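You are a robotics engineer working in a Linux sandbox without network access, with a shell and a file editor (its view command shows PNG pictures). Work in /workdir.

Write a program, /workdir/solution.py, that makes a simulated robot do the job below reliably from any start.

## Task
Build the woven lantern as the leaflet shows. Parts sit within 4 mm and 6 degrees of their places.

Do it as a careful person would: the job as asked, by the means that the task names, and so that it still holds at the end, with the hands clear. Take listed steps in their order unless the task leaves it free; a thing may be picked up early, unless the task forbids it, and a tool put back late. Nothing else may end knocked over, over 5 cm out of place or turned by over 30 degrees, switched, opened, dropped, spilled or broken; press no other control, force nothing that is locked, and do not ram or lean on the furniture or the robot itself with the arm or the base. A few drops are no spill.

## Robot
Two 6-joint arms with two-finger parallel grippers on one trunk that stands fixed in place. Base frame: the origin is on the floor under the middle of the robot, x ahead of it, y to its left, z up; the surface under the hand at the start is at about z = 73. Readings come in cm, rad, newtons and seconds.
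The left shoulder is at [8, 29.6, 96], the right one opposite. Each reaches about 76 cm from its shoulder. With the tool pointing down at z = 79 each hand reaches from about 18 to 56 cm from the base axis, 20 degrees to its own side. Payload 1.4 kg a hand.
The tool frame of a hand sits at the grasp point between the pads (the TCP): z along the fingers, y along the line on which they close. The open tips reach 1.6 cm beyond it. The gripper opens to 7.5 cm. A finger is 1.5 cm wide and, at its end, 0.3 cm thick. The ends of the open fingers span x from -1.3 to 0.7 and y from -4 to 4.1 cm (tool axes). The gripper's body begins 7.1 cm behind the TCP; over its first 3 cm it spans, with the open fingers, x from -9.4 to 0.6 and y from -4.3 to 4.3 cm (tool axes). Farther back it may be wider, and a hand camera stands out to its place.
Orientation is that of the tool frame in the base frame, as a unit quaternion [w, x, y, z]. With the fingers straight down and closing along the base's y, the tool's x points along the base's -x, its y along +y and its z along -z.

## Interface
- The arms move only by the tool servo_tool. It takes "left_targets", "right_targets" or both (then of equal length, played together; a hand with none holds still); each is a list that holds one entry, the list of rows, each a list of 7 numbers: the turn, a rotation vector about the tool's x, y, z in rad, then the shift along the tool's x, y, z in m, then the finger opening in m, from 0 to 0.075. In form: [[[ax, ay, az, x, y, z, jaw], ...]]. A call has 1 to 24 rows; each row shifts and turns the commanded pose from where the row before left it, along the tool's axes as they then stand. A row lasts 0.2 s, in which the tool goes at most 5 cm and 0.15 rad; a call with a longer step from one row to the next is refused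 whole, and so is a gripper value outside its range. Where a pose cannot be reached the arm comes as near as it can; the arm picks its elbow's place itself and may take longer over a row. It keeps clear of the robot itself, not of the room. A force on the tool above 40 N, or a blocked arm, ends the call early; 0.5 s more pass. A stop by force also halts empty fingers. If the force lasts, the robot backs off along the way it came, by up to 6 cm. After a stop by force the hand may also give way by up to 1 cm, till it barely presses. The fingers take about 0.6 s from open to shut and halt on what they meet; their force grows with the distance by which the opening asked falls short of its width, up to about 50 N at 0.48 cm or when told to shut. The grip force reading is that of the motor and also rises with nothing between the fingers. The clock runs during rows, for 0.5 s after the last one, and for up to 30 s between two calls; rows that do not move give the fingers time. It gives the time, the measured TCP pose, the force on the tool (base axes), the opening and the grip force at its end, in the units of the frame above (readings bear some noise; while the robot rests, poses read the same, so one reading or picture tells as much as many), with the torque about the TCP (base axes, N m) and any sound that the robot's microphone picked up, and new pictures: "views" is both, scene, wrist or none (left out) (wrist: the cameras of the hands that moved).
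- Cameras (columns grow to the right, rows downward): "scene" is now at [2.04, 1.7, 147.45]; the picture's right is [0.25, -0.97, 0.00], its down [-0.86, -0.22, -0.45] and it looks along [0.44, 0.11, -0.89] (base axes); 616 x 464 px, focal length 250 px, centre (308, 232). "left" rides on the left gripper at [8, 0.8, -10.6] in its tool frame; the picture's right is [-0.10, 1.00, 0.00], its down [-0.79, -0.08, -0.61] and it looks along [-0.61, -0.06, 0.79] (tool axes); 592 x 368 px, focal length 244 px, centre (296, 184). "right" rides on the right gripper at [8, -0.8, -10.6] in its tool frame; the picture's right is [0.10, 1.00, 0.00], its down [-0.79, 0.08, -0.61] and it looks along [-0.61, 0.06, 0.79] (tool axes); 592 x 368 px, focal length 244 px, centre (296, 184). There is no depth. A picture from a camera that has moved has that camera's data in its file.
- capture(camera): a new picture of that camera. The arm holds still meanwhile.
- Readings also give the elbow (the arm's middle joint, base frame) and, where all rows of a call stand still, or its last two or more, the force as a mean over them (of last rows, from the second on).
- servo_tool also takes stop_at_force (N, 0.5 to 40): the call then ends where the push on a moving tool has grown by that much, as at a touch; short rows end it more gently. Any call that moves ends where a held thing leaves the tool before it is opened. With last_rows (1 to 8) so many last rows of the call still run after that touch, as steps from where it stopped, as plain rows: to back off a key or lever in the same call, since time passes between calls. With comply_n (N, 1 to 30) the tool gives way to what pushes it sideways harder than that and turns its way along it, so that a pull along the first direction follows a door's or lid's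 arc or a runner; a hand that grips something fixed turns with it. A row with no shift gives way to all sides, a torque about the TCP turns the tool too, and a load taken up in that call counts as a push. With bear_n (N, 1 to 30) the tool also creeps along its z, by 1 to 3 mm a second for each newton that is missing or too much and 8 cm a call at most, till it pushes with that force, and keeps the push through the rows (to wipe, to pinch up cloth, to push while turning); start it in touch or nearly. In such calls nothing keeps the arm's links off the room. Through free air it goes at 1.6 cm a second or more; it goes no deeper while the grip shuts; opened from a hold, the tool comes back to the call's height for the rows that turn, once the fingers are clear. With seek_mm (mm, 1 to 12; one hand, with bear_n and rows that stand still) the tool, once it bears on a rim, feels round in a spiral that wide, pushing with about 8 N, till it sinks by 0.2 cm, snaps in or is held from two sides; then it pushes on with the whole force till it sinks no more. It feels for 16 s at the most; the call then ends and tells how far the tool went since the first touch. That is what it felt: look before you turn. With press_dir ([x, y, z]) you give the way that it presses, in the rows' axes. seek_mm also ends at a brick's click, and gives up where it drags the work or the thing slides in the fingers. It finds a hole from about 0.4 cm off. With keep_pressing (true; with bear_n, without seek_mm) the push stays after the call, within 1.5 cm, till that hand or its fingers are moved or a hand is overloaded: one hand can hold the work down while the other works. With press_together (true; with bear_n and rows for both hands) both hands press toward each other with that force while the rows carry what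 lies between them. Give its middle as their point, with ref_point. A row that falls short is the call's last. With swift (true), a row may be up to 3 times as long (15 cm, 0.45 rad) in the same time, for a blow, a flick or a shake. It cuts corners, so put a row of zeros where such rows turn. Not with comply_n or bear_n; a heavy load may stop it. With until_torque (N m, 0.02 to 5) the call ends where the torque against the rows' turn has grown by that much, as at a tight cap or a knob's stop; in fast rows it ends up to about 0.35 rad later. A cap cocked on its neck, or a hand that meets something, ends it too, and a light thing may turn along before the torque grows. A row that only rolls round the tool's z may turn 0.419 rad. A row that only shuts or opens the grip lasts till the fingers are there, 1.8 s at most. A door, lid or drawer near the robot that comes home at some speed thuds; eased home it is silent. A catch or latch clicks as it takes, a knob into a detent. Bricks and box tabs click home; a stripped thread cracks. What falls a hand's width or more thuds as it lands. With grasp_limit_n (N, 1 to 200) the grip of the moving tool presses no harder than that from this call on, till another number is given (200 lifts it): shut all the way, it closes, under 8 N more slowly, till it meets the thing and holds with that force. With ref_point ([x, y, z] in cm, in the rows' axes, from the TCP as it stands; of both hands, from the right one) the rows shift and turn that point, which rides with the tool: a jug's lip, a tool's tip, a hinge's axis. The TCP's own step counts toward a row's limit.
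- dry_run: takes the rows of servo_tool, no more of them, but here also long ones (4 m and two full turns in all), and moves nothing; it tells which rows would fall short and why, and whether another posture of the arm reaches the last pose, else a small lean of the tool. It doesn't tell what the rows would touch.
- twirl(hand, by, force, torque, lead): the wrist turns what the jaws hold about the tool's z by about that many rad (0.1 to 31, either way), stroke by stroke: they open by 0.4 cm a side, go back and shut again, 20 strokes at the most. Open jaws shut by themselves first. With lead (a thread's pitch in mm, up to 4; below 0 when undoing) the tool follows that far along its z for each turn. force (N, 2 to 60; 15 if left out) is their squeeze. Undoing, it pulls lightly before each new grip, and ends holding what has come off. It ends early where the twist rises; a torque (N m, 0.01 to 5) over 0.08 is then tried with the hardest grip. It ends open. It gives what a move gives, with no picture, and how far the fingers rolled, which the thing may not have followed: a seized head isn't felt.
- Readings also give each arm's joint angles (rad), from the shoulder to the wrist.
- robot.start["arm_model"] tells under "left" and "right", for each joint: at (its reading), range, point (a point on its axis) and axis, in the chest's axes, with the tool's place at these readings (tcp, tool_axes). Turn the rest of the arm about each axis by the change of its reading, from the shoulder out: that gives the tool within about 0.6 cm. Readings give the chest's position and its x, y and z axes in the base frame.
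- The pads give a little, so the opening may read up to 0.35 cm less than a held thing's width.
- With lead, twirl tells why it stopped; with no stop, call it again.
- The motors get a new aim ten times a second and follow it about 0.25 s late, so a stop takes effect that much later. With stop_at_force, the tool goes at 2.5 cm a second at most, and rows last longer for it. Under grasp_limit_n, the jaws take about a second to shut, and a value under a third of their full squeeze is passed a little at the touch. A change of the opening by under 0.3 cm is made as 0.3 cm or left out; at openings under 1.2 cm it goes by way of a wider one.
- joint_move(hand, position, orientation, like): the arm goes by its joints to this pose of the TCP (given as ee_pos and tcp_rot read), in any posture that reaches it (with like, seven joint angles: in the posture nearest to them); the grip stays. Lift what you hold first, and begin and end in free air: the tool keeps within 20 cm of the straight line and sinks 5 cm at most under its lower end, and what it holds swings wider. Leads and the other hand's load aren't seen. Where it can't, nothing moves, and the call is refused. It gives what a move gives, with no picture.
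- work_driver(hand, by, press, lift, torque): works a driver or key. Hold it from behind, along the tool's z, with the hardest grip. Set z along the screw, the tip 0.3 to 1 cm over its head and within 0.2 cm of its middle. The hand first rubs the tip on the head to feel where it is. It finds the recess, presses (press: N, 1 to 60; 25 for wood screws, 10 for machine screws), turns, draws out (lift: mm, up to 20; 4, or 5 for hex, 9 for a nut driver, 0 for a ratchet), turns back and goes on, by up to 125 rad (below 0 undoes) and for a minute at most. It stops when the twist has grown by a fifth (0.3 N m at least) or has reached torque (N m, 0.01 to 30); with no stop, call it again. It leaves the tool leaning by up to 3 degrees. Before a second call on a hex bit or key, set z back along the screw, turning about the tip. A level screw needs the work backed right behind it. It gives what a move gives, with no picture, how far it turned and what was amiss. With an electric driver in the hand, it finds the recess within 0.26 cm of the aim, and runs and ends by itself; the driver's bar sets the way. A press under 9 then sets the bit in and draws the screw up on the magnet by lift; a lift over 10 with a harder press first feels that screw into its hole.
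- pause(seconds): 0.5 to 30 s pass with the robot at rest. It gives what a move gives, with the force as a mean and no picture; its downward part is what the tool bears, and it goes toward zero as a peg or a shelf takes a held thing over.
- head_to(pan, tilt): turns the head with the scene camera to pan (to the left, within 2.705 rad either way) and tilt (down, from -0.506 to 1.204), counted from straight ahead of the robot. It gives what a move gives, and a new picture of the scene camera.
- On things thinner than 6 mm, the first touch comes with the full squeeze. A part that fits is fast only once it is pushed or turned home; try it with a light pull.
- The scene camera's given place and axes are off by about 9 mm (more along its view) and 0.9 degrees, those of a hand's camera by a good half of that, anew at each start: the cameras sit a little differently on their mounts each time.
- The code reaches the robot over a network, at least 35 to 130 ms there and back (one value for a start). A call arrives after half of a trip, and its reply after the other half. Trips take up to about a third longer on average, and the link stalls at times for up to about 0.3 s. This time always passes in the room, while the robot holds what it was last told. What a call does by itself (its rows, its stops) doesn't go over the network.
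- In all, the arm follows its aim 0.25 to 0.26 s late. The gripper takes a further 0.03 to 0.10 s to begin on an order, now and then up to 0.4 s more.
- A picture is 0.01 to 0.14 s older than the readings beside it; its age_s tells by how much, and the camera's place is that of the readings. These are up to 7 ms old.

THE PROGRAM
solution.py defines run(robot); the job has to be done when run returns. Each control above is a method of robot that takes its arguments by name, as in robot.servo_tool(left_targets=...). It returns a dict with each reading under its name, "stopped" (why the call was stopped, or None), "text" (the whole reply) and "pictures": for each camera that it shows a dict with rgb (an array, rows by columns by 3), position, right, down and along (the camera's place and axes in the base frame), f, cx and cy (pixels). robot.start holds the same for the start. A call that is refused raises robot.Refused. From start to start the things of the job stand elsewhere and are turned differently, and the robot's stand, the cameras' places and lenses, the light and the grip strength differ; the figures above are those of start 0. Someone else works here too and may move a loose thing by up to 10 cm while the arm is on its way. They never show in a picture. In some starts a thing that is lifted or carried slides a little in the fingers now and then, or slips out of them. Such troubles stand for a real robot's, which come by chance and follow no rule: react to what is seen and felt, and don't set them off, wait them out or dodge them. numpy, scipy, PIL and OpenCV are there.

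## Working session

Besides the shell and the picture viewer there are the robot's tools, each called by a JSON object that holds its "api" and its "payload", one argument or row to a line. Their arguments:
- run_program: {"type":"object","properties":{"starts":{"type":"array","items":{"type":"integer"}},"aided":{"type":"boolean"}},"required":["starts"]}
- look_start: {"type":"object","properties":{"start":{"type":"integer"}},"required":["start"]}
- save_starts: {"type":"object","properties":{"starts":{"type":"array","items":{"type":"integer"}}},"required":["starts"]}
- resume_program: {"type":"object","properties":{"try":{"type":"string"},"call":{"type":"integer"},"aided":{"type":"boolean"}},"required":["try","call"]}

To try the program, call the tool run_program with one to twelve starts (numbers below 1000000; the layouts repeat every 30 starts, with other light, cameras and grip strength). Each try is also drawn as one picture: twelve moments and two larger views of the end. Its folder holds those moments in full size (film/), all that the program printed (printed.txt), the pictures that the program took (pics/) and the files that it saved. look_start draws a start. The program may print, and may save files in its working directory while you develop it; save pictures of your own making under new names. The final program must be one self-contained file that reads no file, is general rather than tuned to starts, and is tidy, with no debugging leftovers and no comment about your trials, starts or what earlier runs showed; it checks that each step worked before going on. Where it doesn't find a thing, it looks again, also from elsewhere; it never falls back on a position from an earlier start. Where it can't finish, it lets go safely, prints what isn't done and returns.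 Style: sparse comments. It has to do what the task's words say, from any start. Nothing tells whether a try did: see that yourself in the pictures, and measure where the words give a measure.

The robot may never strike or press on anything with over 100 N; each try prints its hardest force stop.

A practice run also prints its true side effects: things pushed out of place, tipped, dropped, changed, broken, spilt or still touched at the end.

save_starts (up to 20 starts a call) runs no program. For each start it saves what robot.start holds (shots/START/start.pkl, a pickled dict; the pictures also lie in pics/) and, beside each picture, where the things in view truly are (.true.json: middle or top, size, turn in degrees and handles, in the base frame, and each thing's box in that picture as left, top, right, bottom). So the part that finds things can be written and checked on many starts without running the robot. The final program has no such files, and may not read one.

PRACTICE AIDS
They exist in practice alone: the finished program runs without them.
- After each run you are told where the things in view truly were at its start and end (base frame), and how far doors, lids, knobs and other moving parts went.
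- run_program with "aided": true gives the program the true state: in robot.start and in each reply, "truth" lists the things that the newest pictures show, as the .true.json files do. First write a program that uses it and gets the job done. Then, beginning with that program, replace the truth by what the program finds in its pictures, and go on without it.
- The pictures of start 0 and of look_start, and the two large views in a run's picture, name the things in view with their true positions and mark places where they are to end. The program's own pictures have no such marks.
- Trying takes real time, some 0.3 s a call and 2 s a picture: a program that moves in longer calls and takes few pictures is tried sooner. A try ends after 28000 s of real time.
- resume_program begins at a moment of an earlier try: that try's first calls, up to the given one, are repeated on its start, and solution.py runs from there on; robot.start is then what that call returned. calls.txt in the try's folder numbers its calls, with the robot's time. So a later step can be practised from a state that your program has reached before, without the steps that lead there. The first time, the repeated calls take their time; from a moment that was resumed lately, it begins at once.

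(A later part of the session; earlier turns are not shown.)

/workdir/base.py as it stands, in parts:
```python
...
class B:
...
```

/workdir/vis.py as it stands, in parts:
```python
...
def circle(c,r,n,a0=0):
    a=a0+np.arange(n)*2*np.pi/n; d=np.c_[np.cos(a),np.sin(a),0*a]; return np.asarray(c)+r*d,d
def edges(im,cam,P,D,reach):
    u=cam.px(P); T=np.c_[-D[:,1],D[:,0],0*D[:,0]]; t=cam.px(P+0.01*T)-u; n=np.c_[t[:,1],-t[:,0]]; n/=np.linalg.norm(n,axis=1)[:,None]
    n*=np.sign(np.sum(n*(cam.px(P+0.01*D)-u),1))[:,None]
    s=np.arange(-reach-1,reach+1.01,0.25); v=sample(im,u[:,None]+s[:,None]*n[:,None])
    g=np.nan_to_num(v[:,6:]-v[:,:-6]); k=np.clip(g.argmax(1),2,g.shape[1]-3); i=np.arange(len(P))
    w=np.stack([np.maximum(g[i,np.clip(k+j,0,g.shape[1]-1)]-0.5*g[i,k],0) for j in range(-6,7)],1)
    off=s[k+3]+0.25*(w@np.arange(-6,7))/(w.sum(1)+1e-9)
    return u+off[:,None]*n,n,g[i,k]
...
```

View /workdir/pics/a.png

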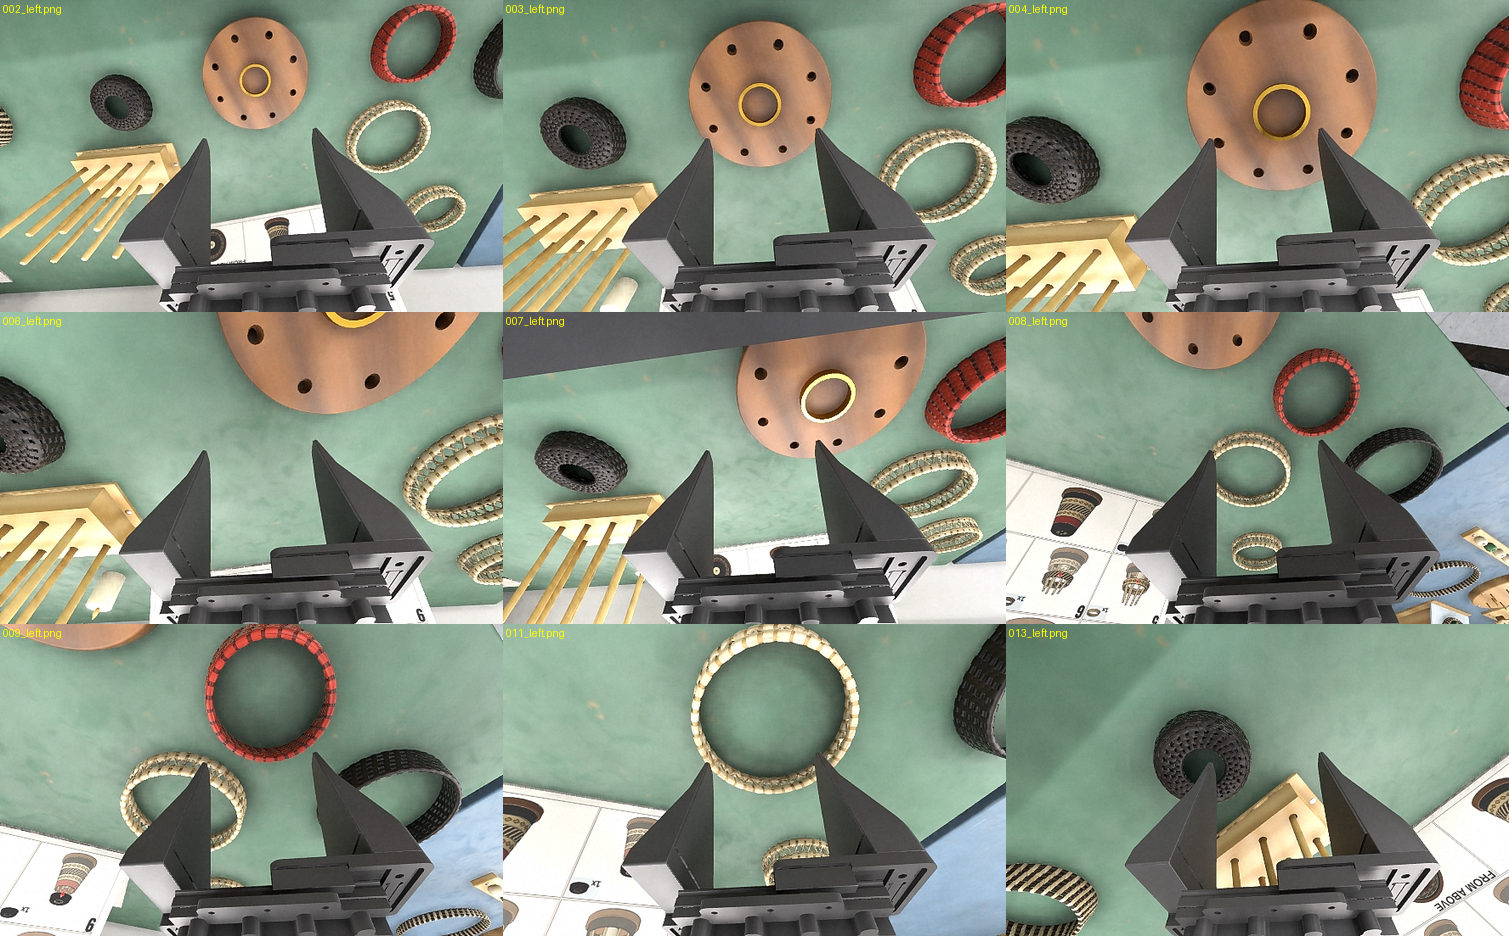

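```bash
cd /workdir; python3 -c "
import pickle
L=pickle.load(open('runs/006_start5/log.pkl','rb'))
r=L[4]
for k in r:
    if k not in('pictures','truth','cmd','text','arm_model'): print(k,r[k])
p=dict(r['pictures']['left']); p.pop('rgb'); print(p); print(r['text'][-400:])
print([t for t in L[0]['truth'] if 'rib' in t['name']][0])
"; time python3 cal3.py
```

```text
stopped None
time 6.0
left_ee_pos [33.51, 22.92, 94.91]
left_tcp_rot [0.17, 0.169, 0.97, -0.029]
left_contact_force [1.4, -0.4, 0.3]
left_ft_torque [0.03, 0.01, 0.01]
left_finger_gap 7.5
left_finger_force 0.0
left_joint angles [0.248, -0.098, 0.0, 2.039, 0.857, 1.539, -0.091]
left_elbow [5.4, 30.11, 122.3]
right_ee_pos [27.2, -35.04, 99.77]
right_tcp_rot [0.0, 0.003, 1.0, -0.003]
right_contact_force [-0.6, 0.9, -0.7]
right_ft_torque [-0.02, 0.02, 0.0]
right_finger_gap 7.5
right_finger_force 0.0
right_joint angles [-0.192, -0.042, 0.0, 1.796, 1.388, 1.576, -0.187]
right_elbow [6.9, -30.2, 122.4]
left joints allow a turn about the tool's z of [2.094, -2.269]
chest position [-0.02, 0.01, 96.0]
chest axes [[1.0, 0.0, 0.0], [0.0, 1.0, 0.0], [0.0, 0.0, 1.0]]
head pan, tilt [0.382, 1.093]
{'position': array([ 23.28,  27.36, 102.23]), 'right': array([0.4222, 0.9059, 0.034 ]), 'down': array([ 0.4757, -0.2533,  0.8423]), 'along': array([ 0.7716, -0.3395, -0.5379]), 'f': 244.1, 'cx': 296.0, 'cy': 184.0, 'age_s': 0.107}
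: [-0.6, 0.9, -0.7]
right_ft_torque: [-0.02, 0.02, 0.0]
right_finger_gap: 7.5
right_finger_force: 0.0
right_joint angles: [-0.192, -0.042, 0.0, 1.796, 1.388, 1.576, -0.187]
right_elbow: [6.9, -30.2, 122.4]
left joints allow a turn about the tool's z of: [2.094, -2.269]
chest position: [-0.02, 0.01, 96.0]
chest axes: [[1.0, 0.0, 0.0], [0.0, 1.0, 0.0], [0.0, 0.0, 1.0]]
head pan, tilt: [0.382, 1.093]
{'name': 'cane rib', 'centre': [40.5, 3.3, 82.5], 'size': [0.8, 0.8, 18.1], 'yaw': 90.0, 'tilt': 0, 'foot_top_z': [73.5, 91.6]}
006_start5 rms 0.17749054867074807 dq [ 0.316 -2.984  6.476 -4.324 -0.557 -0.87 ] mount [ 1.306 -0.087  0.148] [-0.299 -0.755  0.42 ] foot [ 0.23 -0.07] sag [-0.     0.089 -0.547  0.721  0.414 -0.   ]
RH,top,f,k1,bias hole,rim,pp [-0.057 -0.249 -0.013  0.028  0.032 -0.578  0.366 -6.541] [0.009 0.022 0.003 0.008 0.011 0.084 0.29  1.298] lash [0.118 0.118 0.108 0.078 0.104 0.166]
006_start7 rms 0.1633257975600718 dq [-0.555 -0.774  1.691 -2.063 -1.081  0.43 ] mount [ 1.079 -0.25  -0.367] [ 0.32   0.189 -0.182] foot [ 0.012 -0.005] sag [-0.     0.021  0.026  0.193  0.012 -0.   ]
RH,top,f,k1,bias hole,rim,pp [-0.047 -0.25  -0.012  0.026 -0.219 -0.447 -0.248 -6.372] [0.01  0.029 0.003 0.01  0.011 0.09  0.253 1.535] lash [0.071 0.088 0.033 0.082 0.049 0.058]
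real	0m7.131s
user	0m8.379s
sys	0m0.200s
```

```bash
mkdir -p /workdir/src; cd /workdir/src
cat > a_geom.py <<'EOF'
"""Builds the woven lantern. Lengths are in cm, poses are 4x4 matrices in the base frame."""
import cv2
import numpy as np
from scipy import ndimage
from scipy.optimize import least_squares
from scipy.sparse.csgraph import dijkstra
from scipy.spatial.transform import Rotation

TABLE = 73.0
FOOT_R, FOOT_TOP = 8.0, 75.0
HOLE_CIRCLE, HOLE_R = 6.15, 0.49
LEAN = np.radians(10)
RIB_R, RIB_LEN = 0.4, 18.1
RACK_TOP, RACK_RIB_TOP = 76.5, 91.6
X, Y, Z = np.eye(3)


class Trouble(Exception):
    """A step did not work."""


def unit(v):
    return v / np.linalg.norm(v, axis=-1, keepdims=True)


def turn(v):
    return Rotation.from_rotvec(v).as_matrix()


def turn_of(R):
    return Rotation.from_matrix(R).as_rotvec()


def pose(p=(0, 0, 0), R=np.eye(3)):
    T = np.eye(4)
    T[:3, :3], T[:3, 3] = R, p
    return T


def inv(T):
    return pose(-T[:3, :3].T @ T[:3, 3], T[:3, :3].T)


def apply(T, P):
    return np.asarray(P) @ np.swapaxes(T[..., :3, :3], -1, -2) + (T[..., None, :3, 3] if T.ndim > 2 else T[:3, 3])


def nudged(T, v):
    """T turned about its own origin by v[:3] and shifted by v[3:], both along the outer axes."""
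    return pose(T[:3, 3] + v[3:], turn(v[:3]) @ T[:3, :3])


def shifted(T, d):
    return pose(T[:3, 3] + d, T[:3, :3])


def offset(A, B):
    return np.r_[turn_of(B[:3, :3] @ A[:3, :3].T), B[:3, 3] - A[:3, 3]]


def level(angle):
    return np.stack([np.cos(angle), np.sin(angle), 0 * np.asarray(angle)], -1)


def around(n):
    return level(np.arange(n) * 2 * np.pi / n)


def heading(v):
    return np.arctan2(v[..., 1], v[..., 0])


def attitude(yaw, tilt):
    """Fingers down, then swung by tilt toward the direction yaw."""
    return turn(yaw * Z) @ turn(-tilt * Y) @ np.diag([-1.0, 1, -1])


def line(a, b, step):
    return np.linspace(a, b, int(np.linalg.norm(np.subtract(b, a)) / step) + 2)


EOF
cat > b_arm.py <<'EOF'
JOINTS = [0, 1, 3, 4, 5, 6]
LEVER = np.array([45, 45, 35, 25, 25, 12.0])
FINGER_Z = np.array([-5.8, -4.5, -3, -2, -1.2, -0.5, 0.5, 1.2, 1.6])
FINGER_THICK = np.array([2.3, 1.97, 1.35, 0.92, 0.62, 0.51, 0.33, 0.2, 0.2])
FINGER_BACK = np.array([-9.4, -6.9, -4.9, -3.8, -3.1, -2.6, -1.6, -0.9, -0.7])
FINGER_FRONT = 0.66


def hand_balls(gap):
    """Balls (x, y, z, radius) in the tool frame that fill the gripper."""
    balls = []
    for z in (1.35, 0.8, 0.2, -0.5, -1.3, -2.2, -3.2, -4.2, -5.2):
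        thick = np.interp(z, FINGER_Z, FINGER_THICK)
        r = max(thick / 2, 0.17)
        for x in line(FINGER_FRONT - r, np.interp(z, FINGER_Z, FINGER_BACK) + r, max(0.7, 2 * r)):
            balls += [(x, s * (gap / 2 + r), z, r) for s in (-1, 1)]
    wide = max(4.3, gap / 2 + 2.3) - 1
    balls += [(x, y, z, 1) for x in line(-8.4, -0.4, 2.1) for y in line(-wide, wide, 2.3) for z in (-6.8, -8.6)]
    balls += [(-4.4, 0, z, 3.1) for z in (-12, -15, -18)]
    balls += [(x, 0, z, 1.2) for x, z in ((0, -13), (2.5, -13), (5, -12.6))]
    return np.array(balls + [(8, 0, -11.8, 2.3)])


class Arm:
    """Kinematics of one arm. Its angles q are true ones: the readings plus the calibrated errors."""

    def __init__(self, start, side):
        model, chest = start["arm_model"][side], np.array(start["chest position"])
        self.at, self.range = np.array(model["at"])[JOINTS], np.array(model["range"])[JOINTS]
        self.point, self.axis = np.array(model["point"])[JOINTS] + chest, unit(np.array(model["axis"])[JOINTS])
        self.tool0 = pose(model["tcp"] + chest, turn(turn_of(np.array(model["tool_axes"]).T)))
        self.cross = np.cross(np.eye(3), self.axis[:, None])
        self.zero, self.sag = np.zeros(6), np.zeros(6)

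    def links(self, q):
        a = (np.asarray(q) - self.at)[..., None, None]
        L = np.zeros(a.shape[:-2] + (4, 4))
        R = np.eye(3) + np.sin(a) * self.cross + (1 - np.cos(a)) * (self.cross @ self.cross)
        L[..., :3, :3], L[..., :3, 3], L[..., 3, 3] = R, self.point - np.einsum("...ij,...j", R, self.point), 1
        for i in range(1, 6):
            L[..., i, :, :] = L[..., i - 1, :, :] @ L[..., i, :, :]
        return L

    def fk(self, q):
        return self.links(q)[..., 5, :, :] @ self.tool0

    def skeleton(self, q):
        L = self.links(q)
        R = L[..., :3, :3]
        points = np.einsum("...ij,...j", R, self.point) + L[..., :3, 3]
        return L[..., 5, :, :] @ self.tool0, points, np.einsum("...ij,...j", R, self.axis)

    def weight(self, q):
        """Gravity's torque on each joint in N m."""
        T, P, A = self.skeleton(q)
        masses = (P[2], 1.2, 2), (P[3], 1.0, 3), (P[4], 0.5, 4), (apply(T, [-4.4, 0, -11]), 0.9, 6)
        return sum(0.098 * m * np.sum(np.cross(Z, c - P) * A, 1) * (np.arange(6) < n) for c, m, n in masses)

    def true_angles(self, read):
        return read + self.zero + self.sag * self.weight(read)

    def read_angles(self, q):
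        return q - self.zero - self.sag * self.weight(q - self.zero)

    def bearing(self, p):
        return heading(np.asarray(p)[:2] - self.point[0, :2])

    def ik(self, goal, q=None, spare=0.06):
        """Angles that give the pose and keep `spare` from the joints' ends, or None."""
        if q is None:
            q = np.array([-self.bearing(goal[:3, 3]), 0.4, 1.5, 0.9, np.pi / 2, 0])
        low, high = (self.range + self.zero[:, None] + [spare, -spare]).T
        low[2] += 3 * spare
        for _ in range(40):
            T, P, A = self.skeleton(q)
            e = offset(T, goal) * [20, 20, 20, 1, 1, 1]
            if np.abs(e).max() < 0.005:
                return q
            J = np.r_[20 * A.T, np.cross(A, T[:3, 3] - P).T]
            dq = np.linalg.solve(J.T @ J + 0.3 * np.eye(6), J.T @ e)
            q, before = np.clip(q + dq * min(1, 0.5 / np.abs(dq).max()), low, high), q
            if np.abs(q - before).max() < 1e-5:
                break
        return None

    def balls(self, q, tool_balls):
        """Centres and radii of balls that fill the forearm, the wrist and what rides on the tool."""
        T, P, A = self.skeleton(q)
        elbow, wrist, bend = P[..., 2, :], P[..., 3, :], P[..., 4, :]
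        out = A[..., 4, :]
        limb = [(elbow + u * (wrist - elbow), 4.8 - 1.3 * u) for u in np.linspace(0, 1, 6)]
        limb += [(bend, 3.6), (bend + 3 * out, 3.6), ((bend + wrist) / 2, 3.6), (bend - 4 * out, 3.2)]
        centres = np.stack([c for c, _ in limb], -2)
        return np.concatenate([centres, apply(T, tool_balls[:, :3])], -2), np.r_[[r for _, r in limb], tool_balls[:, 3]]


EOF
cd ..; cat > t1.py <<'EOF'
import pickle,time
exec(open('src/a_geom.py').read()+open('src/b_arm.py').read())
np.set_printoptions(suppress=True,precision=2,linewidth=160)
L=pickle.load(open('runs/006_start5/log.pkl','rb'))
a=Arm(L[0],'left')
for r in L[1:24]:
    if r['cmd'][0]!='left': continue
    q=np.array(r['left_joint angles'])[JOINTS]; T=a.fk(q)
    qc=a.ik(pose(r['cmd'][1],r['cmd'][2]),q,0)
    if qc is not None: print(T[:3,3]-r['left_ee_pos'],np.degrees(q-qc),a.weight(q))
t=time.time(); q=a.ik(pose([45,20,90],attitude(0,0.3))); print(q,time.time()-t,len(hand_balls(1)),len(hand_balls(7.5)))
T,P,A=a.skeleton(a.at); print(P,A,T[:3,3])
EOF
python3 t1.py
```

```text
[-0.01  0.04  0.02] [0.09 0.22 0.11 0.15 0.12 0.49] [ 0.    6.74  6.1   0.18 -0.   -0.  ]
[-0.04  0.01 -0.  ] [-0.02  0.14 -0.13  0.58  0.01 -0.19] [ 0.   11.13  6.11  0.18  0.   -0.  ]
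[-0.03 -0.01 -0.01] [ 0.01  0.29 -0.4   0.33  0.16  0.24] [0.   5.66 6.57 0.69 0.02 0.  ]
[-0.06  0.03  0.01] [-0.02  0.08 -0.28 -0.01 -0.17 -0.38] [ 0.    7.36  6.37  0.54 -0.12  0.  ]
[-0.02  0.01 -0.01] [-0.01 -0.14  0.07 -0.07  0.29  0.32] [ 0.   10.04  6.23  0.3   0.02  0.  ]
[-0.03 -0.03  0.01] [ 0.07  0.1  -0.26  0.2  -0.07 -0.07] [ 0.   10.44  6.17  0.24 -0.04  0.  ]
[-0.05  0.01  0.05] [ 0.17  0.06 -0.07  0.03  0.13  0.67] [ 0.   10.87  6.13  0.19 -0.   -0.  ]
[-0.07 -0.01  0.04] [ 0.12 -0.4   0.39  0.17  0.51  0.62] [ 0.   10.39  6.13  0.2   0.12  0.  ]
[-0.02 -0.01 -0.02] [ 0.42 -0.17  0.12  0.04  0.44  0.73] [0.   2.11 6.85 0.92 0.03 0.  ]
[-0.01  0.01  0.04] [ 0.21  0.45 -0.58  0.62  0.42  0.62] [ 0.   10.32  6.06  0.43 -0.03  0.  ]
[-0.04  0.03 -0.02] [ 0.12 -0.06  0.22 -0.19  0.03  0.17] [ 0.   10.15  5.93  0.39 -0.11  0.  ]
[-0.05 -0.02  0.06] [ 0.24 -0.17  0.61 -0.47  0.18 -0.06] [ 0.   10.68  6.12  0.19 -0.    0.  ]
[-0.06  0.04  0.01] [-0.1   0.24  0.05  0.38  0.27  0.79] [ 0.    8.91  6.26  0.44 -0.01  0.  ]
[-0.02  0.   -0.03] [ 0.14  0.17  0.06 -0.03 -0.21  0.32] [ 0.    9.1   6.28  0.45 -0.01  0.  ]
[-0.06  0.01 -0.02] [ 0.12 -0.01  0.13 -0.05 -0.21  0.29] [ 0.    9.29  6.29  0.45 -0.01  0.  ]
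[ 0.01  0.03 -0.02] [ 0.13  0.4  -0.17  0.26  0.19  0.89] [ 0.    9.12  6.27  0.44 -0.01  0.  ]
[-0.04  0.05 -0.07] [-0.02  0.13  0.09  0.01  0.23  0.79] [ 0.    9.75  6.31  0.45 -0.01  0.  ]
[-0.03  0.03  0.01] [-0.09  0.4  -0.05  0.2   0.08  0.21] [ 0.    9.12  6.27  0.44 -0.01  0.  ]
[-0.02 -0.01  0.03] [ 0.02  0.47 -0.35  0.41 -0.09  0.28] [ 0.    8.47  6.25  0.44 -0.01  0.  ]
[-0.03  0.    0.03] [ 0.19 -0.11  0.06  0.09  0.08  0.84] [ 0.    9.06  6.29  0.45 -0.01  0.  ]
[0.26 0.43 1.62 0.81 1.65 0.24] 0.0010318756103515625 131 151
[[  5.98  30.01  91.91]
 [  7.78  29.14  96.  ]
 [ 10.69  27.74 122.2 ]
 [ 33.25  16.87 125.25]
 [ 36.8   15.16 117.84]
 [ 33.23  16.86 114.32]] [[ 0.    0.   -1.  ]
 [ 0.43  0.9   0.  ]
 [ 0.43  0.9   0.  ]
 [ 0.43  0.9   0.  ]
 [ 0.9  -0.43 -0.  ]
 [ 0.    0.    1.  ]] [ 28.8   16.84 101.23]
```

```bash
cd /workdir/src
cat > c_view.py <<'EOF'
class View:
    """A picture together with the pose of the camera that took it."""

    def __init__(self, picture, T=None):
        self.rgb = picture["rgb"].astype(np.float32)
        self.f, self.centre = picture["f"], np.array([picture["cx"], picture["cy"]]) - 0.5
        axes = np.stack([picture["right"], picture["down"], picture["along"]], 1)
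        self.T = pose(picture["position"], turn(turn_of(axes))) if T is None else T
        self.red = self.rgb[..., 0]
        self.green = self.rgb[..., 1] - self.red

    @property
    def eye(self):
        return self.T[:3, 3]

    def pixel(self, P):
        p = (P - self.eye) @ self.T[:3, :3]
        return self.centre + self.f * p[..., :2] / np.maximum(p[..., 2:], 1e-3)

    def ray(self, u):
        u = (np.asarray(u) - self.centre) / self.f
        return unit(np.concatenate([u, np.ones(u.shape[:-1] + (1,))], -1) @ self.T[:3, :3].T)

    def on_level(self, u, z):
        ray = self.ray(u)
        return self.eye + ray * (z - self.eye[2]) / ray[..., 2:]

    def look(self, image, P):
        return sample(image, self.pixel(P))


def sample(image, u):
    return ndimage.map_coordinates(image, [u[..., 1], u[..., 0]], order=1, cval=np.nan)


def find_edges(image, u, normal, reach):
    """How far along each normal the image rises most steeply, and by how much."""
    steps = np.arange(-reach - 1, reach + 1.01, 0.25)
    profile = sample(image, u[:, None] + steps[:, None] * normal[:, None])
    rise = np.nan_to_num(profile[:, 6:] - profile[:, :-6])
    best, near = rise.argmax(1), np.arange(-6, 7)
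    height = rise.max(1)
    window = np.take_along_axis(rise, np.clip(best[:, None] + near, 0, rise.shape[1] - 1), 1)
    weight = np.maximum(window - height[:, None] / 2, 0)
    return steps[best + 3] + 0.25 * (weight @ near) / (weight.sum(1) + 1e-9), height


def fit_outline(view, T, outline, reaches, spread):
    """Moves a model from pose T until its outline lies on the picture's edges.

    outline(eye, reach) yields (image, least rise, points, tangents, directions of the rise) in the model's
    frame. Returns the pose, its information matrix and the share of outline points that found their edge.
    """
    first, prior = T, np.diag(1 / np.square(spread))
    for reach in reaches:
        found, wanted = [], 0
        for image, least, P, along, rising in outline(apply(inv(T), view.eye), reach):
            u = view.pixel(apply(T, P))
            normal = unit(view.pixel(apply(T, P + 0.01 * along)) - u + 1e-12)[:, ::-1] * [1, -1]
            normal *= np.sign(np.sum(normal * (view.pixel(apply(T, P + 0.01 * rising)) - u), 1))[:, None]
            shift, rise = find_edges(image, u, normal, reach)
            found.append(np.c_[P, u + shift[:, None] * normal, normal][rise > least])
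            wanted += np.isfinite(sample(image, u)).sum()
        P, edge, normal = np.split(np.vstack(found), [3, 5], 1)
        for _ in range(4):
            world = apply(T, P)
            u, depth = view.pixel(world), (world - view.eye) @ view.T[:3, 2]
            miss = np.sum((edge - u) * normal, 1)
            slope = np.c_[view.f * normal, -np.sum(normal * (u - view.centre), 1)] / depth[:, None] @ view.T[:3, :3].T
            J = np.c_[np.cross(world - T[:3, 3], slope), slope]
            weight = 4 / (1 + (miss / (0.25 * reach)) ** 2)
            information = J.T @ (J * weight[:, None])
            T = nudged(T, np.linalg.solve(information + prior, J.T @ (weight * miss) - prior @ offset(first, T)))
    return T, information, np.sum(np.abs(miss) < 1) / max(wanted, 20)


def rim(centre, radius, n):
    """Points, tangents and outward directions of a level circle."""
    out = around(n)
    return centre + radius * out, np.cross(Z, out), out


def fit_fingers(view, gap):
    """The tool's pose, and its information matrix, from the outline of the open fingers.

    The view's pose is that of the camera in the tool frame, as it is read.
    """
    image, curves = np.log(view.rgb.max(2) + 10), []
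    for s in (-1, 1):
        z = np.linspace(1, -4.2, 24)
        curves.append((np.c_[FINGER_FRONT + 0 * z, s * (gap / 2 + np.interp(z, FINGER_Z, FINGER_THICK)), z], s * Y))
        z = np.linspace(1, -2.8, 16)
        x = np.interp(z, [-3, -2, -1, 0, 0.5, 1], [-3.72, -3.09, -2.45, -1.8, -1.36, -0.89])
        curves.append((np.c_[x, s * gap / 2 + 0 * z, z], -s * Y))
        curves.append((np.array([[FINGER_FRONT, s * (gap / 2 + y), 1.22] for y in (0.1, 0.15, 0.2)]), X + Z))
    P = np.vstack([c for c, _ in curves])
    along = np.vstack([np.gradient(c, axis=0) for c, _ in curves])
    out = np.vstack([unit(d) + 0 * c for c, d in curves])
    grid = np.mgrid[-1.2:1.21:0.15, -1.2:1.21:0.15, -1.8:1.81:0.3].reshape(3, -1).T @ view.T[:3, :3].T
    soft, moved = cv2.GaussianBlur(image, (0, 0), 1.5), P + grid[:, None]
    contrast = view.look(soft, moved + 0.17 * out) - view.look(soft, moved - 0.17 * out)
    guess = grid[np.nansum(np.clip(contrast, -0.6, 0.6), 1).argmax()]
    outline = lambda eye, reach: [(image, 0.2, P, along, out)]
    return fit_outline(view, pose(guess), outline, (6, 4, 3, 2, 2), [0.007] * 3 + [0.6] * 3)


def foot_outline(view):
    def outline(eye, reach):
        P, along, out = rim(np.zeros(3), FOOT_R, 96)
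        P[out @ eye > FOOT_R, 2] = TABLE - FOOT_TOP
        yield view.green, 15, P, along, out
        if reach < 6:
            for hole in HOLE_CIRCLE * around(8):
                yield (view.red, 25, *rim(hole, HOLE_R, 16))
    return outline


def find_foot(view, near, reach=5):
    """The foot's pose (origin on its top, x toward a hole), the information matrix and the fit's quality."""
    grid = np.mgrid[-reach:reach:0.25, -reach:reach:0.25].reshape(2, -1).T
    spots = np.c_[grid + near[:2], np.full(len(grid), FOOT_TOP)][:, None]
    brown = np.clip(-view.green / 20, -1, 1)
    contrast = view.look(brown, spots + 7.4 * around(48)) - view.look(brown, spots + 8.6 * around(48))
    T = pose(spots[np.nansum(contrast, 1).argmax(), 0])
    T = fit_outline(view, T, foot_outline(view), (9, 6), [0.03] * 3 + [2] * 3)[0]
    yaws = np.radians(np.arange(0, 45, 1.0))
    holes = HOLE_CIRCLE * level(yaws[:, None] + np.arange(8) * np.pi / 4)
    darkness = np.nanmean(view.look(cv2.GaussianBlur(view.red, (0, 0), 2), apply(T, holes)), 1)
    T = T @ pose(R=turn(yaws[np.nan_to_num(darkness, nan=255).argmin()] * Z))
    return fit_outline(view, T, foot_outline(view), (4, 3, 2, 2), [0.1] * 3 + [2] * 3)


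def turned_like(T, other):
    """The foot's pose T, with its holes numbered as in the other pose."""
    eighths = np.round(offset(T, other)[2] / (np.pi / 4))
    return T @ pose(R=turn(eighths * np.pi / 4 * Z))


def whitener(information, jitter):
    return np.linalg.cholesky(np.linalg.inv(np.linalg.inv(information + 1e-6 * np.eye(6)) + np.diag(np.square(jitter)))).T


def calibrate(arm, mount, fingers, sightings, foot, foot_spread):
    """Fits the joints' errors and the camera's mount to sightings of the foot. Returns mount, foot and misfit."""
    spread = np.r_[[0.035] * 6, [0.003] * 4, [0.007] * 3, [0.5] * 3, foot_spread]
    seen_tool, finger_weights = fingers[0], whitener(fingers[1], [0.002] * 3 + [0.02] * 3)

    def unpack(x):
        arm.zero, arm.sag = x[:6], np.r_[0, x[6:10], 0]
        return nudged(mount, x[10:16]), nudged(foot, np.r_[0, 0, x[16:19], 0])

    def misses(x):
        camera, T = unpack(x)
        out = [x / spread, finger_weights @ offset(seen_tool, mount @ inv(camera))]
        for read, believed, seen, information in sightings:
            expected = believed @ inv(arm.fk(arm.true_angles(read)) @ camera) @ T
            out.append(whitener(information, [0.003] * 3 + [0.1] * 3) @ offset(turned_like(seen, expected), expected))
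        return np.concatenate(out)

    fit = least_squares(misses, np.zeros(len(spread)), x_scale=spread, loss="soft_l1", f_scale=2, max_nfev=12)
    return (*unpack(fit.x), np.sqrt(np.mean(fit.fun[len(spread) + 6:] ** 2)))


EOF
cd ..; cat > dev.py <<'EOF'
import pickle,time,glob,sys,os
for _f in sorted(glob.glob('/workdir/src/[a-w]_*.py')): exec(compile(open(_f).read(),_f,'exec'))
np.set_printoptions(suppress=True,precision=2,linewidth=170)
def load(p): return pickle.load(open(p,'rb'))
def q2R(q): return Rotation.from_quat([q[1],q[2],q[3],q[0]]).as_matrix()
def sheet(ims,cols,out='/workdir/pics/a.png'):
    h=max(i.shape[0] for i in ims); w=max(i.shape[1] for i in ims)
    ims=[np.pad(i if i.ndim==3 else np.dstack([i]*3),((0,h-i.shape[0]),(0,w-i.shape[1]),(0,0))) for i in ims]
    while len(ims)%cols: ims.append(0*ims[0])
    cv2.imwrite(out,np.clip(np.vstack([np.hstack(ims[i:i+cols]) for i in range(0,len(ims),cols)]),0,255).astype(np.uint8)[...,::-1])
def dots(im,u,s=1,col=(255,0,255),r=1):
    for q in np.reshape(u,(-1,2)):
        if np.all(np.abs(q)<5000): cv2.circle(im,(int((q[0]+.5)*s),int((q[1]+.5)*s)),r,col,-1)
    return im
EOF
cat > t2.py <<'EOF'
from dev import *
for run in ['006_start5','006_start7']:
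    L=load(f'runs/{run}/log.pkl'); a=Arm(L[0],'left')
    t=[t for t in L[0]['truth'] if 'foot' in t['name']][0]; F=pose([*t['centre'][:2],75],turn(np.radians(t['yaw'])*Z))
    r=L[0]; v=View(r['pictures']['left']); q=np.array(r['left_joint angles'])[JOINTS]
    mount=inv(a.fk(q))@v.T; v.T=mount; t0=time.time(); fg=fit_fingers(v,7.5); print(offset(pose(),fg[0]),fg[2],time.time()-t0)
    cam=inv(fg[0])@mount; S=[]
    for k,r in enumerate(L[:18]):
        if k and 'left' in r['pictures']:
            q=np.array(r['left_joint angles'])[JOINTS]; v=View(r['pictures']['left'],a.fk(q)@cam)
            T,I,ql=find_foot(v,F[:3,3]); S.append((q,v.T,T,I)); o=offset(F,turned_like(T,F)); print(k,np.degrees(o[:3]),o[3:],round(ql,2))
    for sub in [S,S[:4],S[::3]]:
        t0=time.time(); cam,T,mis=calibrate(a,mount,fg,sub,F,[0.02,1,1]); print('zero',np.degrees(a.zero),np.degrees(a.sag),offset(mount,cam),offset(F,T),mis,time.time()-t0)
        E=np.array([offset(T,turned_like(a.fk(a.true_angles(q))@cam@inv(b)@s,T)) for q,b,s,I in S]); print(np.degrees(E[:,:3]).std(0),E[:,3:].std(0),abs(E[:,3:]).max(0))
EOF
python3 t2.py
```

```text
[-0.    0.    0.   -0.47  0.36 -0.21] 0.9883720930232558 0.13686203956604004
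3 [1.52 3.31 1.99] [-0.94  0.67 -0.09] 0.99
4 [0.76 3.48 2.18] [-0.95  0.76 -0.95] 0.99
5 [1.32 2.5  2.36] [-0.48  1.36 -0.47] 0.98
6 [1.3  3.57 1.97] [-1.02  0.69 -0.22] 1.0
7 [1.45 3.   2.35] [-0.87  0.98  0.06] 0.99
8 [1.73 3.15 1.96] [-1.05  0.98  0.1 ] 1.0
9 [1.76 2.62 1.74] [-0.69  1.1   0.45] 0.97
10 [0.88 3.98 1.87] [-1.17  0.1  -0.08] 1.0
11 [0.53 3.53 2.05] [-0.93  0.75 -1.62] 0.99
12 [1.88 2.14 1.48] [-0.45  1.26  0.54] 0.99
13 [1.07 3.15 1.95] [-0.44  0.46 -0.11] 0.97
14 [1.22 2.8  2.08] [-0.37  0.72 -0.14] 0.94
15 [0.99 3.07 2.42] [-0.9   0.83 -0.03] 0.99
17 [1.18 3.39 2.16] [-0.76  0.7  -0.39] 0.98
zero [ 0.21  0.15 -0.24 -3.5  -0.64 -1.72] [ 0.   -0.01  0.03  0.09 -0.03  0.  ] [-0.   -0.   -0.    0.51 -0.4   0.23] [ 0.    0.    0.    1.51 -0.41  0.  ] 0.666421719775672 1.2392733097076416
[0.16 0.06 0.2 ] [0.05 0.07 0.06] [0.09 0.11 0.15]
zero [-0.02  0.38  0.02 -3.41 -0.68 -2.12] [ 0.   -0.04 -0.02 -0.03  0.02  0.  ] [ 0.   -0.   -0.    0.49 -0.37  0.23] [ 0.   0.  -0.   1.6 -0.3  0. ] 0.48841418037967116 0.3365025520324707
[0.22 0.1  0.2 ] [0.05 0.07 0.09] [0.1  0.14 0.2 ]
zero [ 0.34 -0.75  0.05 -3.47 -0.49 -1.39] [ 0.    0.06  0.    0.02 -0.01  0.  ] [-0.   -0.   -0.    0.49 -0.39  0.23] [ 0.    0.    0.    1.43 -0.44  0.  ] 0.7542256944615047 0.4719099998474121
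[0.19 0.19 0.21] [0.1  0.06 0.12] [0.27 0.13 0.39]
[-0.01  0.    0.01 -0.02 -0.25  0.58] 0.9767441860465116 0.09788250923156738
3 [ 1.18  0.67 -0.84] [-0.07  0.26  0.02] 0.97
4 [ 1.01  0.65 -0.61] [ 0.09  0.17 -0.06] 0.93
5 [ 0.95  0.25 -0.62] [0.3  0.24 0.21] 0.91
6 [ 1.25  0.72 -0.7 ] [-0.11  0.38 -0.02] 0.98
7 [ 0.86  0.27 -0.81] [0.11 0.3  0.18] 0.92
8 [ 1.48  0.15 -0.85] [-0.04  0.37  0.18] 1.0
9 [ 1.03  0.56 -1.2 ] [-0.04  0.36  0.38] 0.92
10 [ 1.07  0.94 -0.89] [-0.28  0.14 -0.17] 0.99
11 [ 1.23  0.74 -0.27] [ 0.12  0.41 -0.26] 0.94
12 [ 0.92  0.53 -1.07] [0.07 0.46 0.42] 0.88
13 [ 1.08  0.75 -0.72] [0.08 0.11 0.08] 0.93
14 [ 0.93  0.48 -0.81] [0.11 0.09 0.15] 0.88
15 [ 0.68  0.46 -0.67] [-0.01  0.4   0.08] 1.0
17 [ 1.23  0.67 -0.61] [0.13 0.26 0.03] 0.94
zero [-0.52 -0.25 -0.2  -1.27 -0.98  0.05] [ 0.    0.01  0.11  0.25 -0.03  0.  ] [ 0.01 -0.01 -0.01  0.11  0.29 -0.53] [ 0.    0.   -0.    0.46 -0.12  0.  ] 0.579655171546418 1.1221644878387451
[0.13 0.14 0.11] [0.05 0.07 0.06] [0.11 0.16 0.11]
zero [-0.67 -0.04  0.37 -1.21 -1.   -0.21] [ 0.   -0.04  0.04  0.03 -0.01  0.  ] [ 0.01 -0.   -0.01  0.08  0.29 -0.54] [ 0.    0.   -0.01  0.49 -0.07  0.  ] 0.38363218742247357 0.3091697692871094
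[0.21 0.19 0.1 ] [0.06 0.07 0.11] [0.14 0.18 0.22]
zero [-0.25 -0.61  0.21 -1.24 -0.82  0.52] [ 0.    0.04  0.05  0.08 -0.01  0.  ] [ 0.01 -0.   -0.01  0.08  0.3  -0.54] [ 0.    0.   -0.    0.37 -0.15  0.  ] 0.6089471143666009 0.43401288986206055
[0.2  0.16 0.11] [0.1  0.08 0.08] [0.29 0.22 0.17]
```

```bash
cd /workdir; cat > t3.py <<'EOF'
from dev import *
for run in ['006_start5','006_start7','005_start0']:
    L=load(f'runs/{run}/log.pkl'); a=Arm(L[0],'left')
    t=[t for t in L[0]['truth'] if 'foot' in t['name']][0]; F=pose([*t['centre'][:2],75],turn(np.radians(t['yaw'])*Z))
    r=L[0]; v=View(r['pictures']['left']); q=np.array(r['left_joint angles'])[JOINTS]
    mount=inv(a.fk(q))@v.T; v.T=mount; fg=fit_fingers(v,7.5)
    cam=inv(fg[0])@mount; S=[]
    for k,r in enumerate(L[:18 if '006' in run else 8]):
        if k and 'left' in r['pictures']:
            q=np.array(r['left_joint angles'])[JOINTS]; v=View(r['pictures']['left'],a.fk(q)@cam)
            T,I,ql=find_foot(v,F[:3,3]); tool=F@inv(turned_like(T,F))@a.fk(q); o=offset(a.fk(q),tool); R=tool[:3,:3]
            print(k,q,'base',np.degrees(o[:3]),o[3:],'tool',np.degrees(o[:3])@R,o[3:]@R,round(ql,2))
EOF
python3 t3.py
```

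```text
3 [0.27 0.57 1.22 1.37 1.57 0.27] base [-1.52 -3.31 -1.99] [-0.22 -0.04 -0.09] tool [ 1.49 -3.33  1.99] [ 0.23 -0.04  0.08] 0.99
4 [ 0.25 -0.1   2.04  0.86  1.54 -0.09] base [-0.76 -3.48 -2.18] [-0.15 -0.08  0.24] tool [ 0.3  -3.53  2.2 ] [ 0.01 -0.12 -0.27] 0.99
5 [0.52 0.11 1.89 0.92 1.83 0.83] base [-1.32 -2.5  -2.36] [-0.53 -0.52  0.14] tool [ 2.77 -1.91  1.51] [ 0.57 -0.34 -0.36] 0.98
6 [ 0.25  0.42  1.44  1.21  1.52 -0.61] base [-1.3  -3.57 -1.97] [-0.09 -0.14 -0.03] tool [-1.7  -3.31  2.1 ] [-0.05 -0.16  0.04] 1.0
7 [0.33 0.48 1.36 1.28 1.65 1.2 ] base [-1.45 -3.   -2.35] [-0.34 -0.36 -0.1 ] tool [ 3.42 -0.83  2.06] [0.5  0.01 0.05] 0.99
8 [ 0.31  0.53  1.27  1.34  1.57 -1.25] base [-1.73 -3.15 -1.96] [ 0.05 -0.4  -0.15] tool [-3.14 -1.76  1.96] [-0.4   0.05  0.16] 1.0
9 [0.47 0.76 0.95 1.53 1.79 0.37] base [-1.76 -2.62 -1.74] [-0.33 -0.44 -0.42] tool [ 1.43 -3.14  1.04] [ 0.28 -0.56  0.3 ] 0.97
10 [0.04 0.47 1.37 1.29 1.32 0.05] base [-0.88 -3.98 -1.87] [-0.05  0.32 -0.23] tool [ 0.91 -3.38  2.81] [0.07 0.37 0.14] 1.0
11 [ 0.2  -0.53  2.37  0.79  1.5  -0.12] base [-0.53 -3.53 -2.05] [-0.16  0.05  0.51] tool [ 0.43 -3.5   2.11] [-0.14 -0.01 -0.52] 0.99
12 [0.54 0.75 1.   1.53 1.9  1.02] base [-1.88 -2.14 -1.48] [-0.42 -0.58 -0.41] tool [ 2.84 -1.4   0.54] [ 0.69 -0.42  0.16] 0.99
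13 [0.29 0.47 1.66 0.85 1.63 0.3 ] base [-1.07 -3.15 -1.95] [-0.24 -0.14 -0.03] tool [ 1.41 -3.15  1.72] [ 0.23 -0.15 -0.02] 0.97
14 [0.36 0.47 1.71 0.83 1.8  1.04] base [-1.22 -2.8  -2.08] [-0.27 -0.39  0.08] tool [ 3.19 -1.36  1.3 ] [ 0.42 -0.14 -0.2 ] 0.94
15 [0.25 0.51 1.35 1.28 1.57 1.64] base [-0.99 -3.07 -2.42] [-0.27 -0.49  0.07] tool [3.2  0.43 2.41] [ 0.54  0.15 -0.08] 0.99
17 [0.3  0.31 1.69 0.98 1.59 0.12] base [-1.18 -3.39 -2.16] [-0.25 -0.13  0.05] tool [ 0.94 -3.54  2.05] [ 0.2  -0.18 -0.1 ] 0.98
3 [0.33 0.45 1.4  1.3  1.57 0.33] base [-1.18 -0.67  0.84] [-0.17  0.1  -0.06] tool [ 1.17 -0.67 -0.85] [0.17 0.11 0.05] 0.97
4 [ 0.34 -0.21  2.14  0.87  1.57  0.  ] base [-1.01 -0.65  0.61] [-0.36  0.05 -0.14] tool [ 0.49 -0.95 -0.83] [ 0.38 -0.06  0.  ] 0.93
5 [0.62 0.03 1.96 0.94 1.85 0.93] base [-0.95 -0.25  0.62] [-0.33 -0.05 -0.19] tool [ 0.7   0.08 -0.92] [0.38 0.07 0.06] 0.91
6 [ 0.32  0.31  1.58  1.17  1.53 -0.55] base [-1.25 -0.72  0.7 ] [-0.18  0.01 -0.1 ] tool [ 0.2  -1.41 -0.73] [ 0.13 -0.13  0.08] 0.98
7 [0.4  0.37 1.51 1.23 1.65 1.26] base [-0.86 -0.27  0.81] [-0.15 -0.06 -0.13] tool [ 0.69  0.47 -0.88] [0.15 0.08 0.12] 0.92
8 [ 0.37  0.43  1.43  1.29  1.57 -1.19] base [-1.48 -0.15  0.85] [-0.06  0.13 -0.26] tool [-0.14 -1.48 -0.85] [ 0.14 -0.06  0.26] 1.0
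9 [0.55 0.68 1.08 1.51 1.79 0.56] base [-1.03 -0.56  1.2 ] [-0.02 -0.09 -0.31] tool [ 1.02 -0.24 -1.3 ] [ 0.03 -0.16  0.28] 0.92
10 [0.08 0.34 1.55 1.22 1.32 0.1 ] base [-1.07 -0.94  0.89] [-0.14  0.18  0.  ] tool [ 1.08 -1.12 -0.63] [ 0.13  0.17 -0.05] 0.99
11 [ 0.34 -0.65  2.41  0.86  1.56  0.  ] base [-1.23 -0.74  0.27] [-0.41 -0.06 -0.09] tool [ 0.66 -1.12 -0.67] [ 0.37 -0.2  -0.1 ] 0.94
12 [0.6  0.7  1.09 1.52 1.88 1.11] base [-0.92 -0.53  1.07] [-0.08 -0.24 -0.32] tool [ 0.84  0.3  -1.22] [ 0.24 -0.25  0.22] 0.88
13 [0.36 0.38 1.8  0.81 1.64 0.36] base [-1.08 -0.75  0.72] [-0.24  0.07 -0.12] tool [ 0.95 -0.74 -0.9 ] [0.26 0.08 0.08] 0.93
14 [0.43 0.39 1.82 0.82 1.8  1.11] base [-0.93 -0.48  0.81] [-0.17  0.05 -0.14] tool [ 0.79  0.23 -1.04] [0.13 0.16 0.11] 0.88
15 [0.31 0.4  1.5  1.24 1.57 1.7 ] base [-0.68 -0.46  0.67] [-0.1  -0.18 -0.04] tool [ 0.57  0.59 -0.67] [0.19 0.07 0.04] 1.0
17 [0.37 0.2  1.81 0.96 1.6  0.2 ] base [-1.23 -0.67  0.61] [-0.34  0.04 -0.12] tool [ 0.97 -0.87 -0.8 ] [ 0.36 -0.01  0.05] 0.94
2 [0.07 0.21 1.71 1.39 1.56 0.07] base [ 0.23 -1.35 -1.01] [-0.18  0.08 -0.26] tool [-0.39 -1.35  0.96] [0.14 0.08 0.29] 1.0
3 [0.07 0.4  1.91 1.09 1.56 0.07] base [ 0.17 -1.42 -0.92] [-0.02  0.15 -0.21] tool [-0.4  -1.42  0.84] [-0.02  0.15  0.21] 0.97
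4 [0.07 0.5  2.04 0.86 1.56 0.07] base [ 0.38 -1.29 -0.74] [ 1.26 -1.52 -0.22] tool [-0.56 -1.3   0.61] [-1.29 -1.51 -0.11] 0.86
5 [0.06 0.42 2.12 0.61 1.57 0.07] base [ 1.34 -1.77  0.53] [ 4.64 -6.12 -0.27] tool [-1.34 -1.77 -0.53] [-4.56 -6.18  0.28] 0.84
6 [ 0.09 -0.12  2.56  0.56  1.58  0.09] base [ -9.16 -17.22 -17.49] [-1.95 -2.31 -0.33] tool [ 11.48 -17.23  16.05] [ 1.26 -2.77  0.08] 0.14
7 [-0.56  0.3   1.85  1.02  1.58  0.13] base [-0.27 -4.47  0.03] [ 3.49 -6.04 -0.39] tool [ 3.06 -3.26 -0.01] [ 1.21 -6.86  0.6 ] 1.0
```

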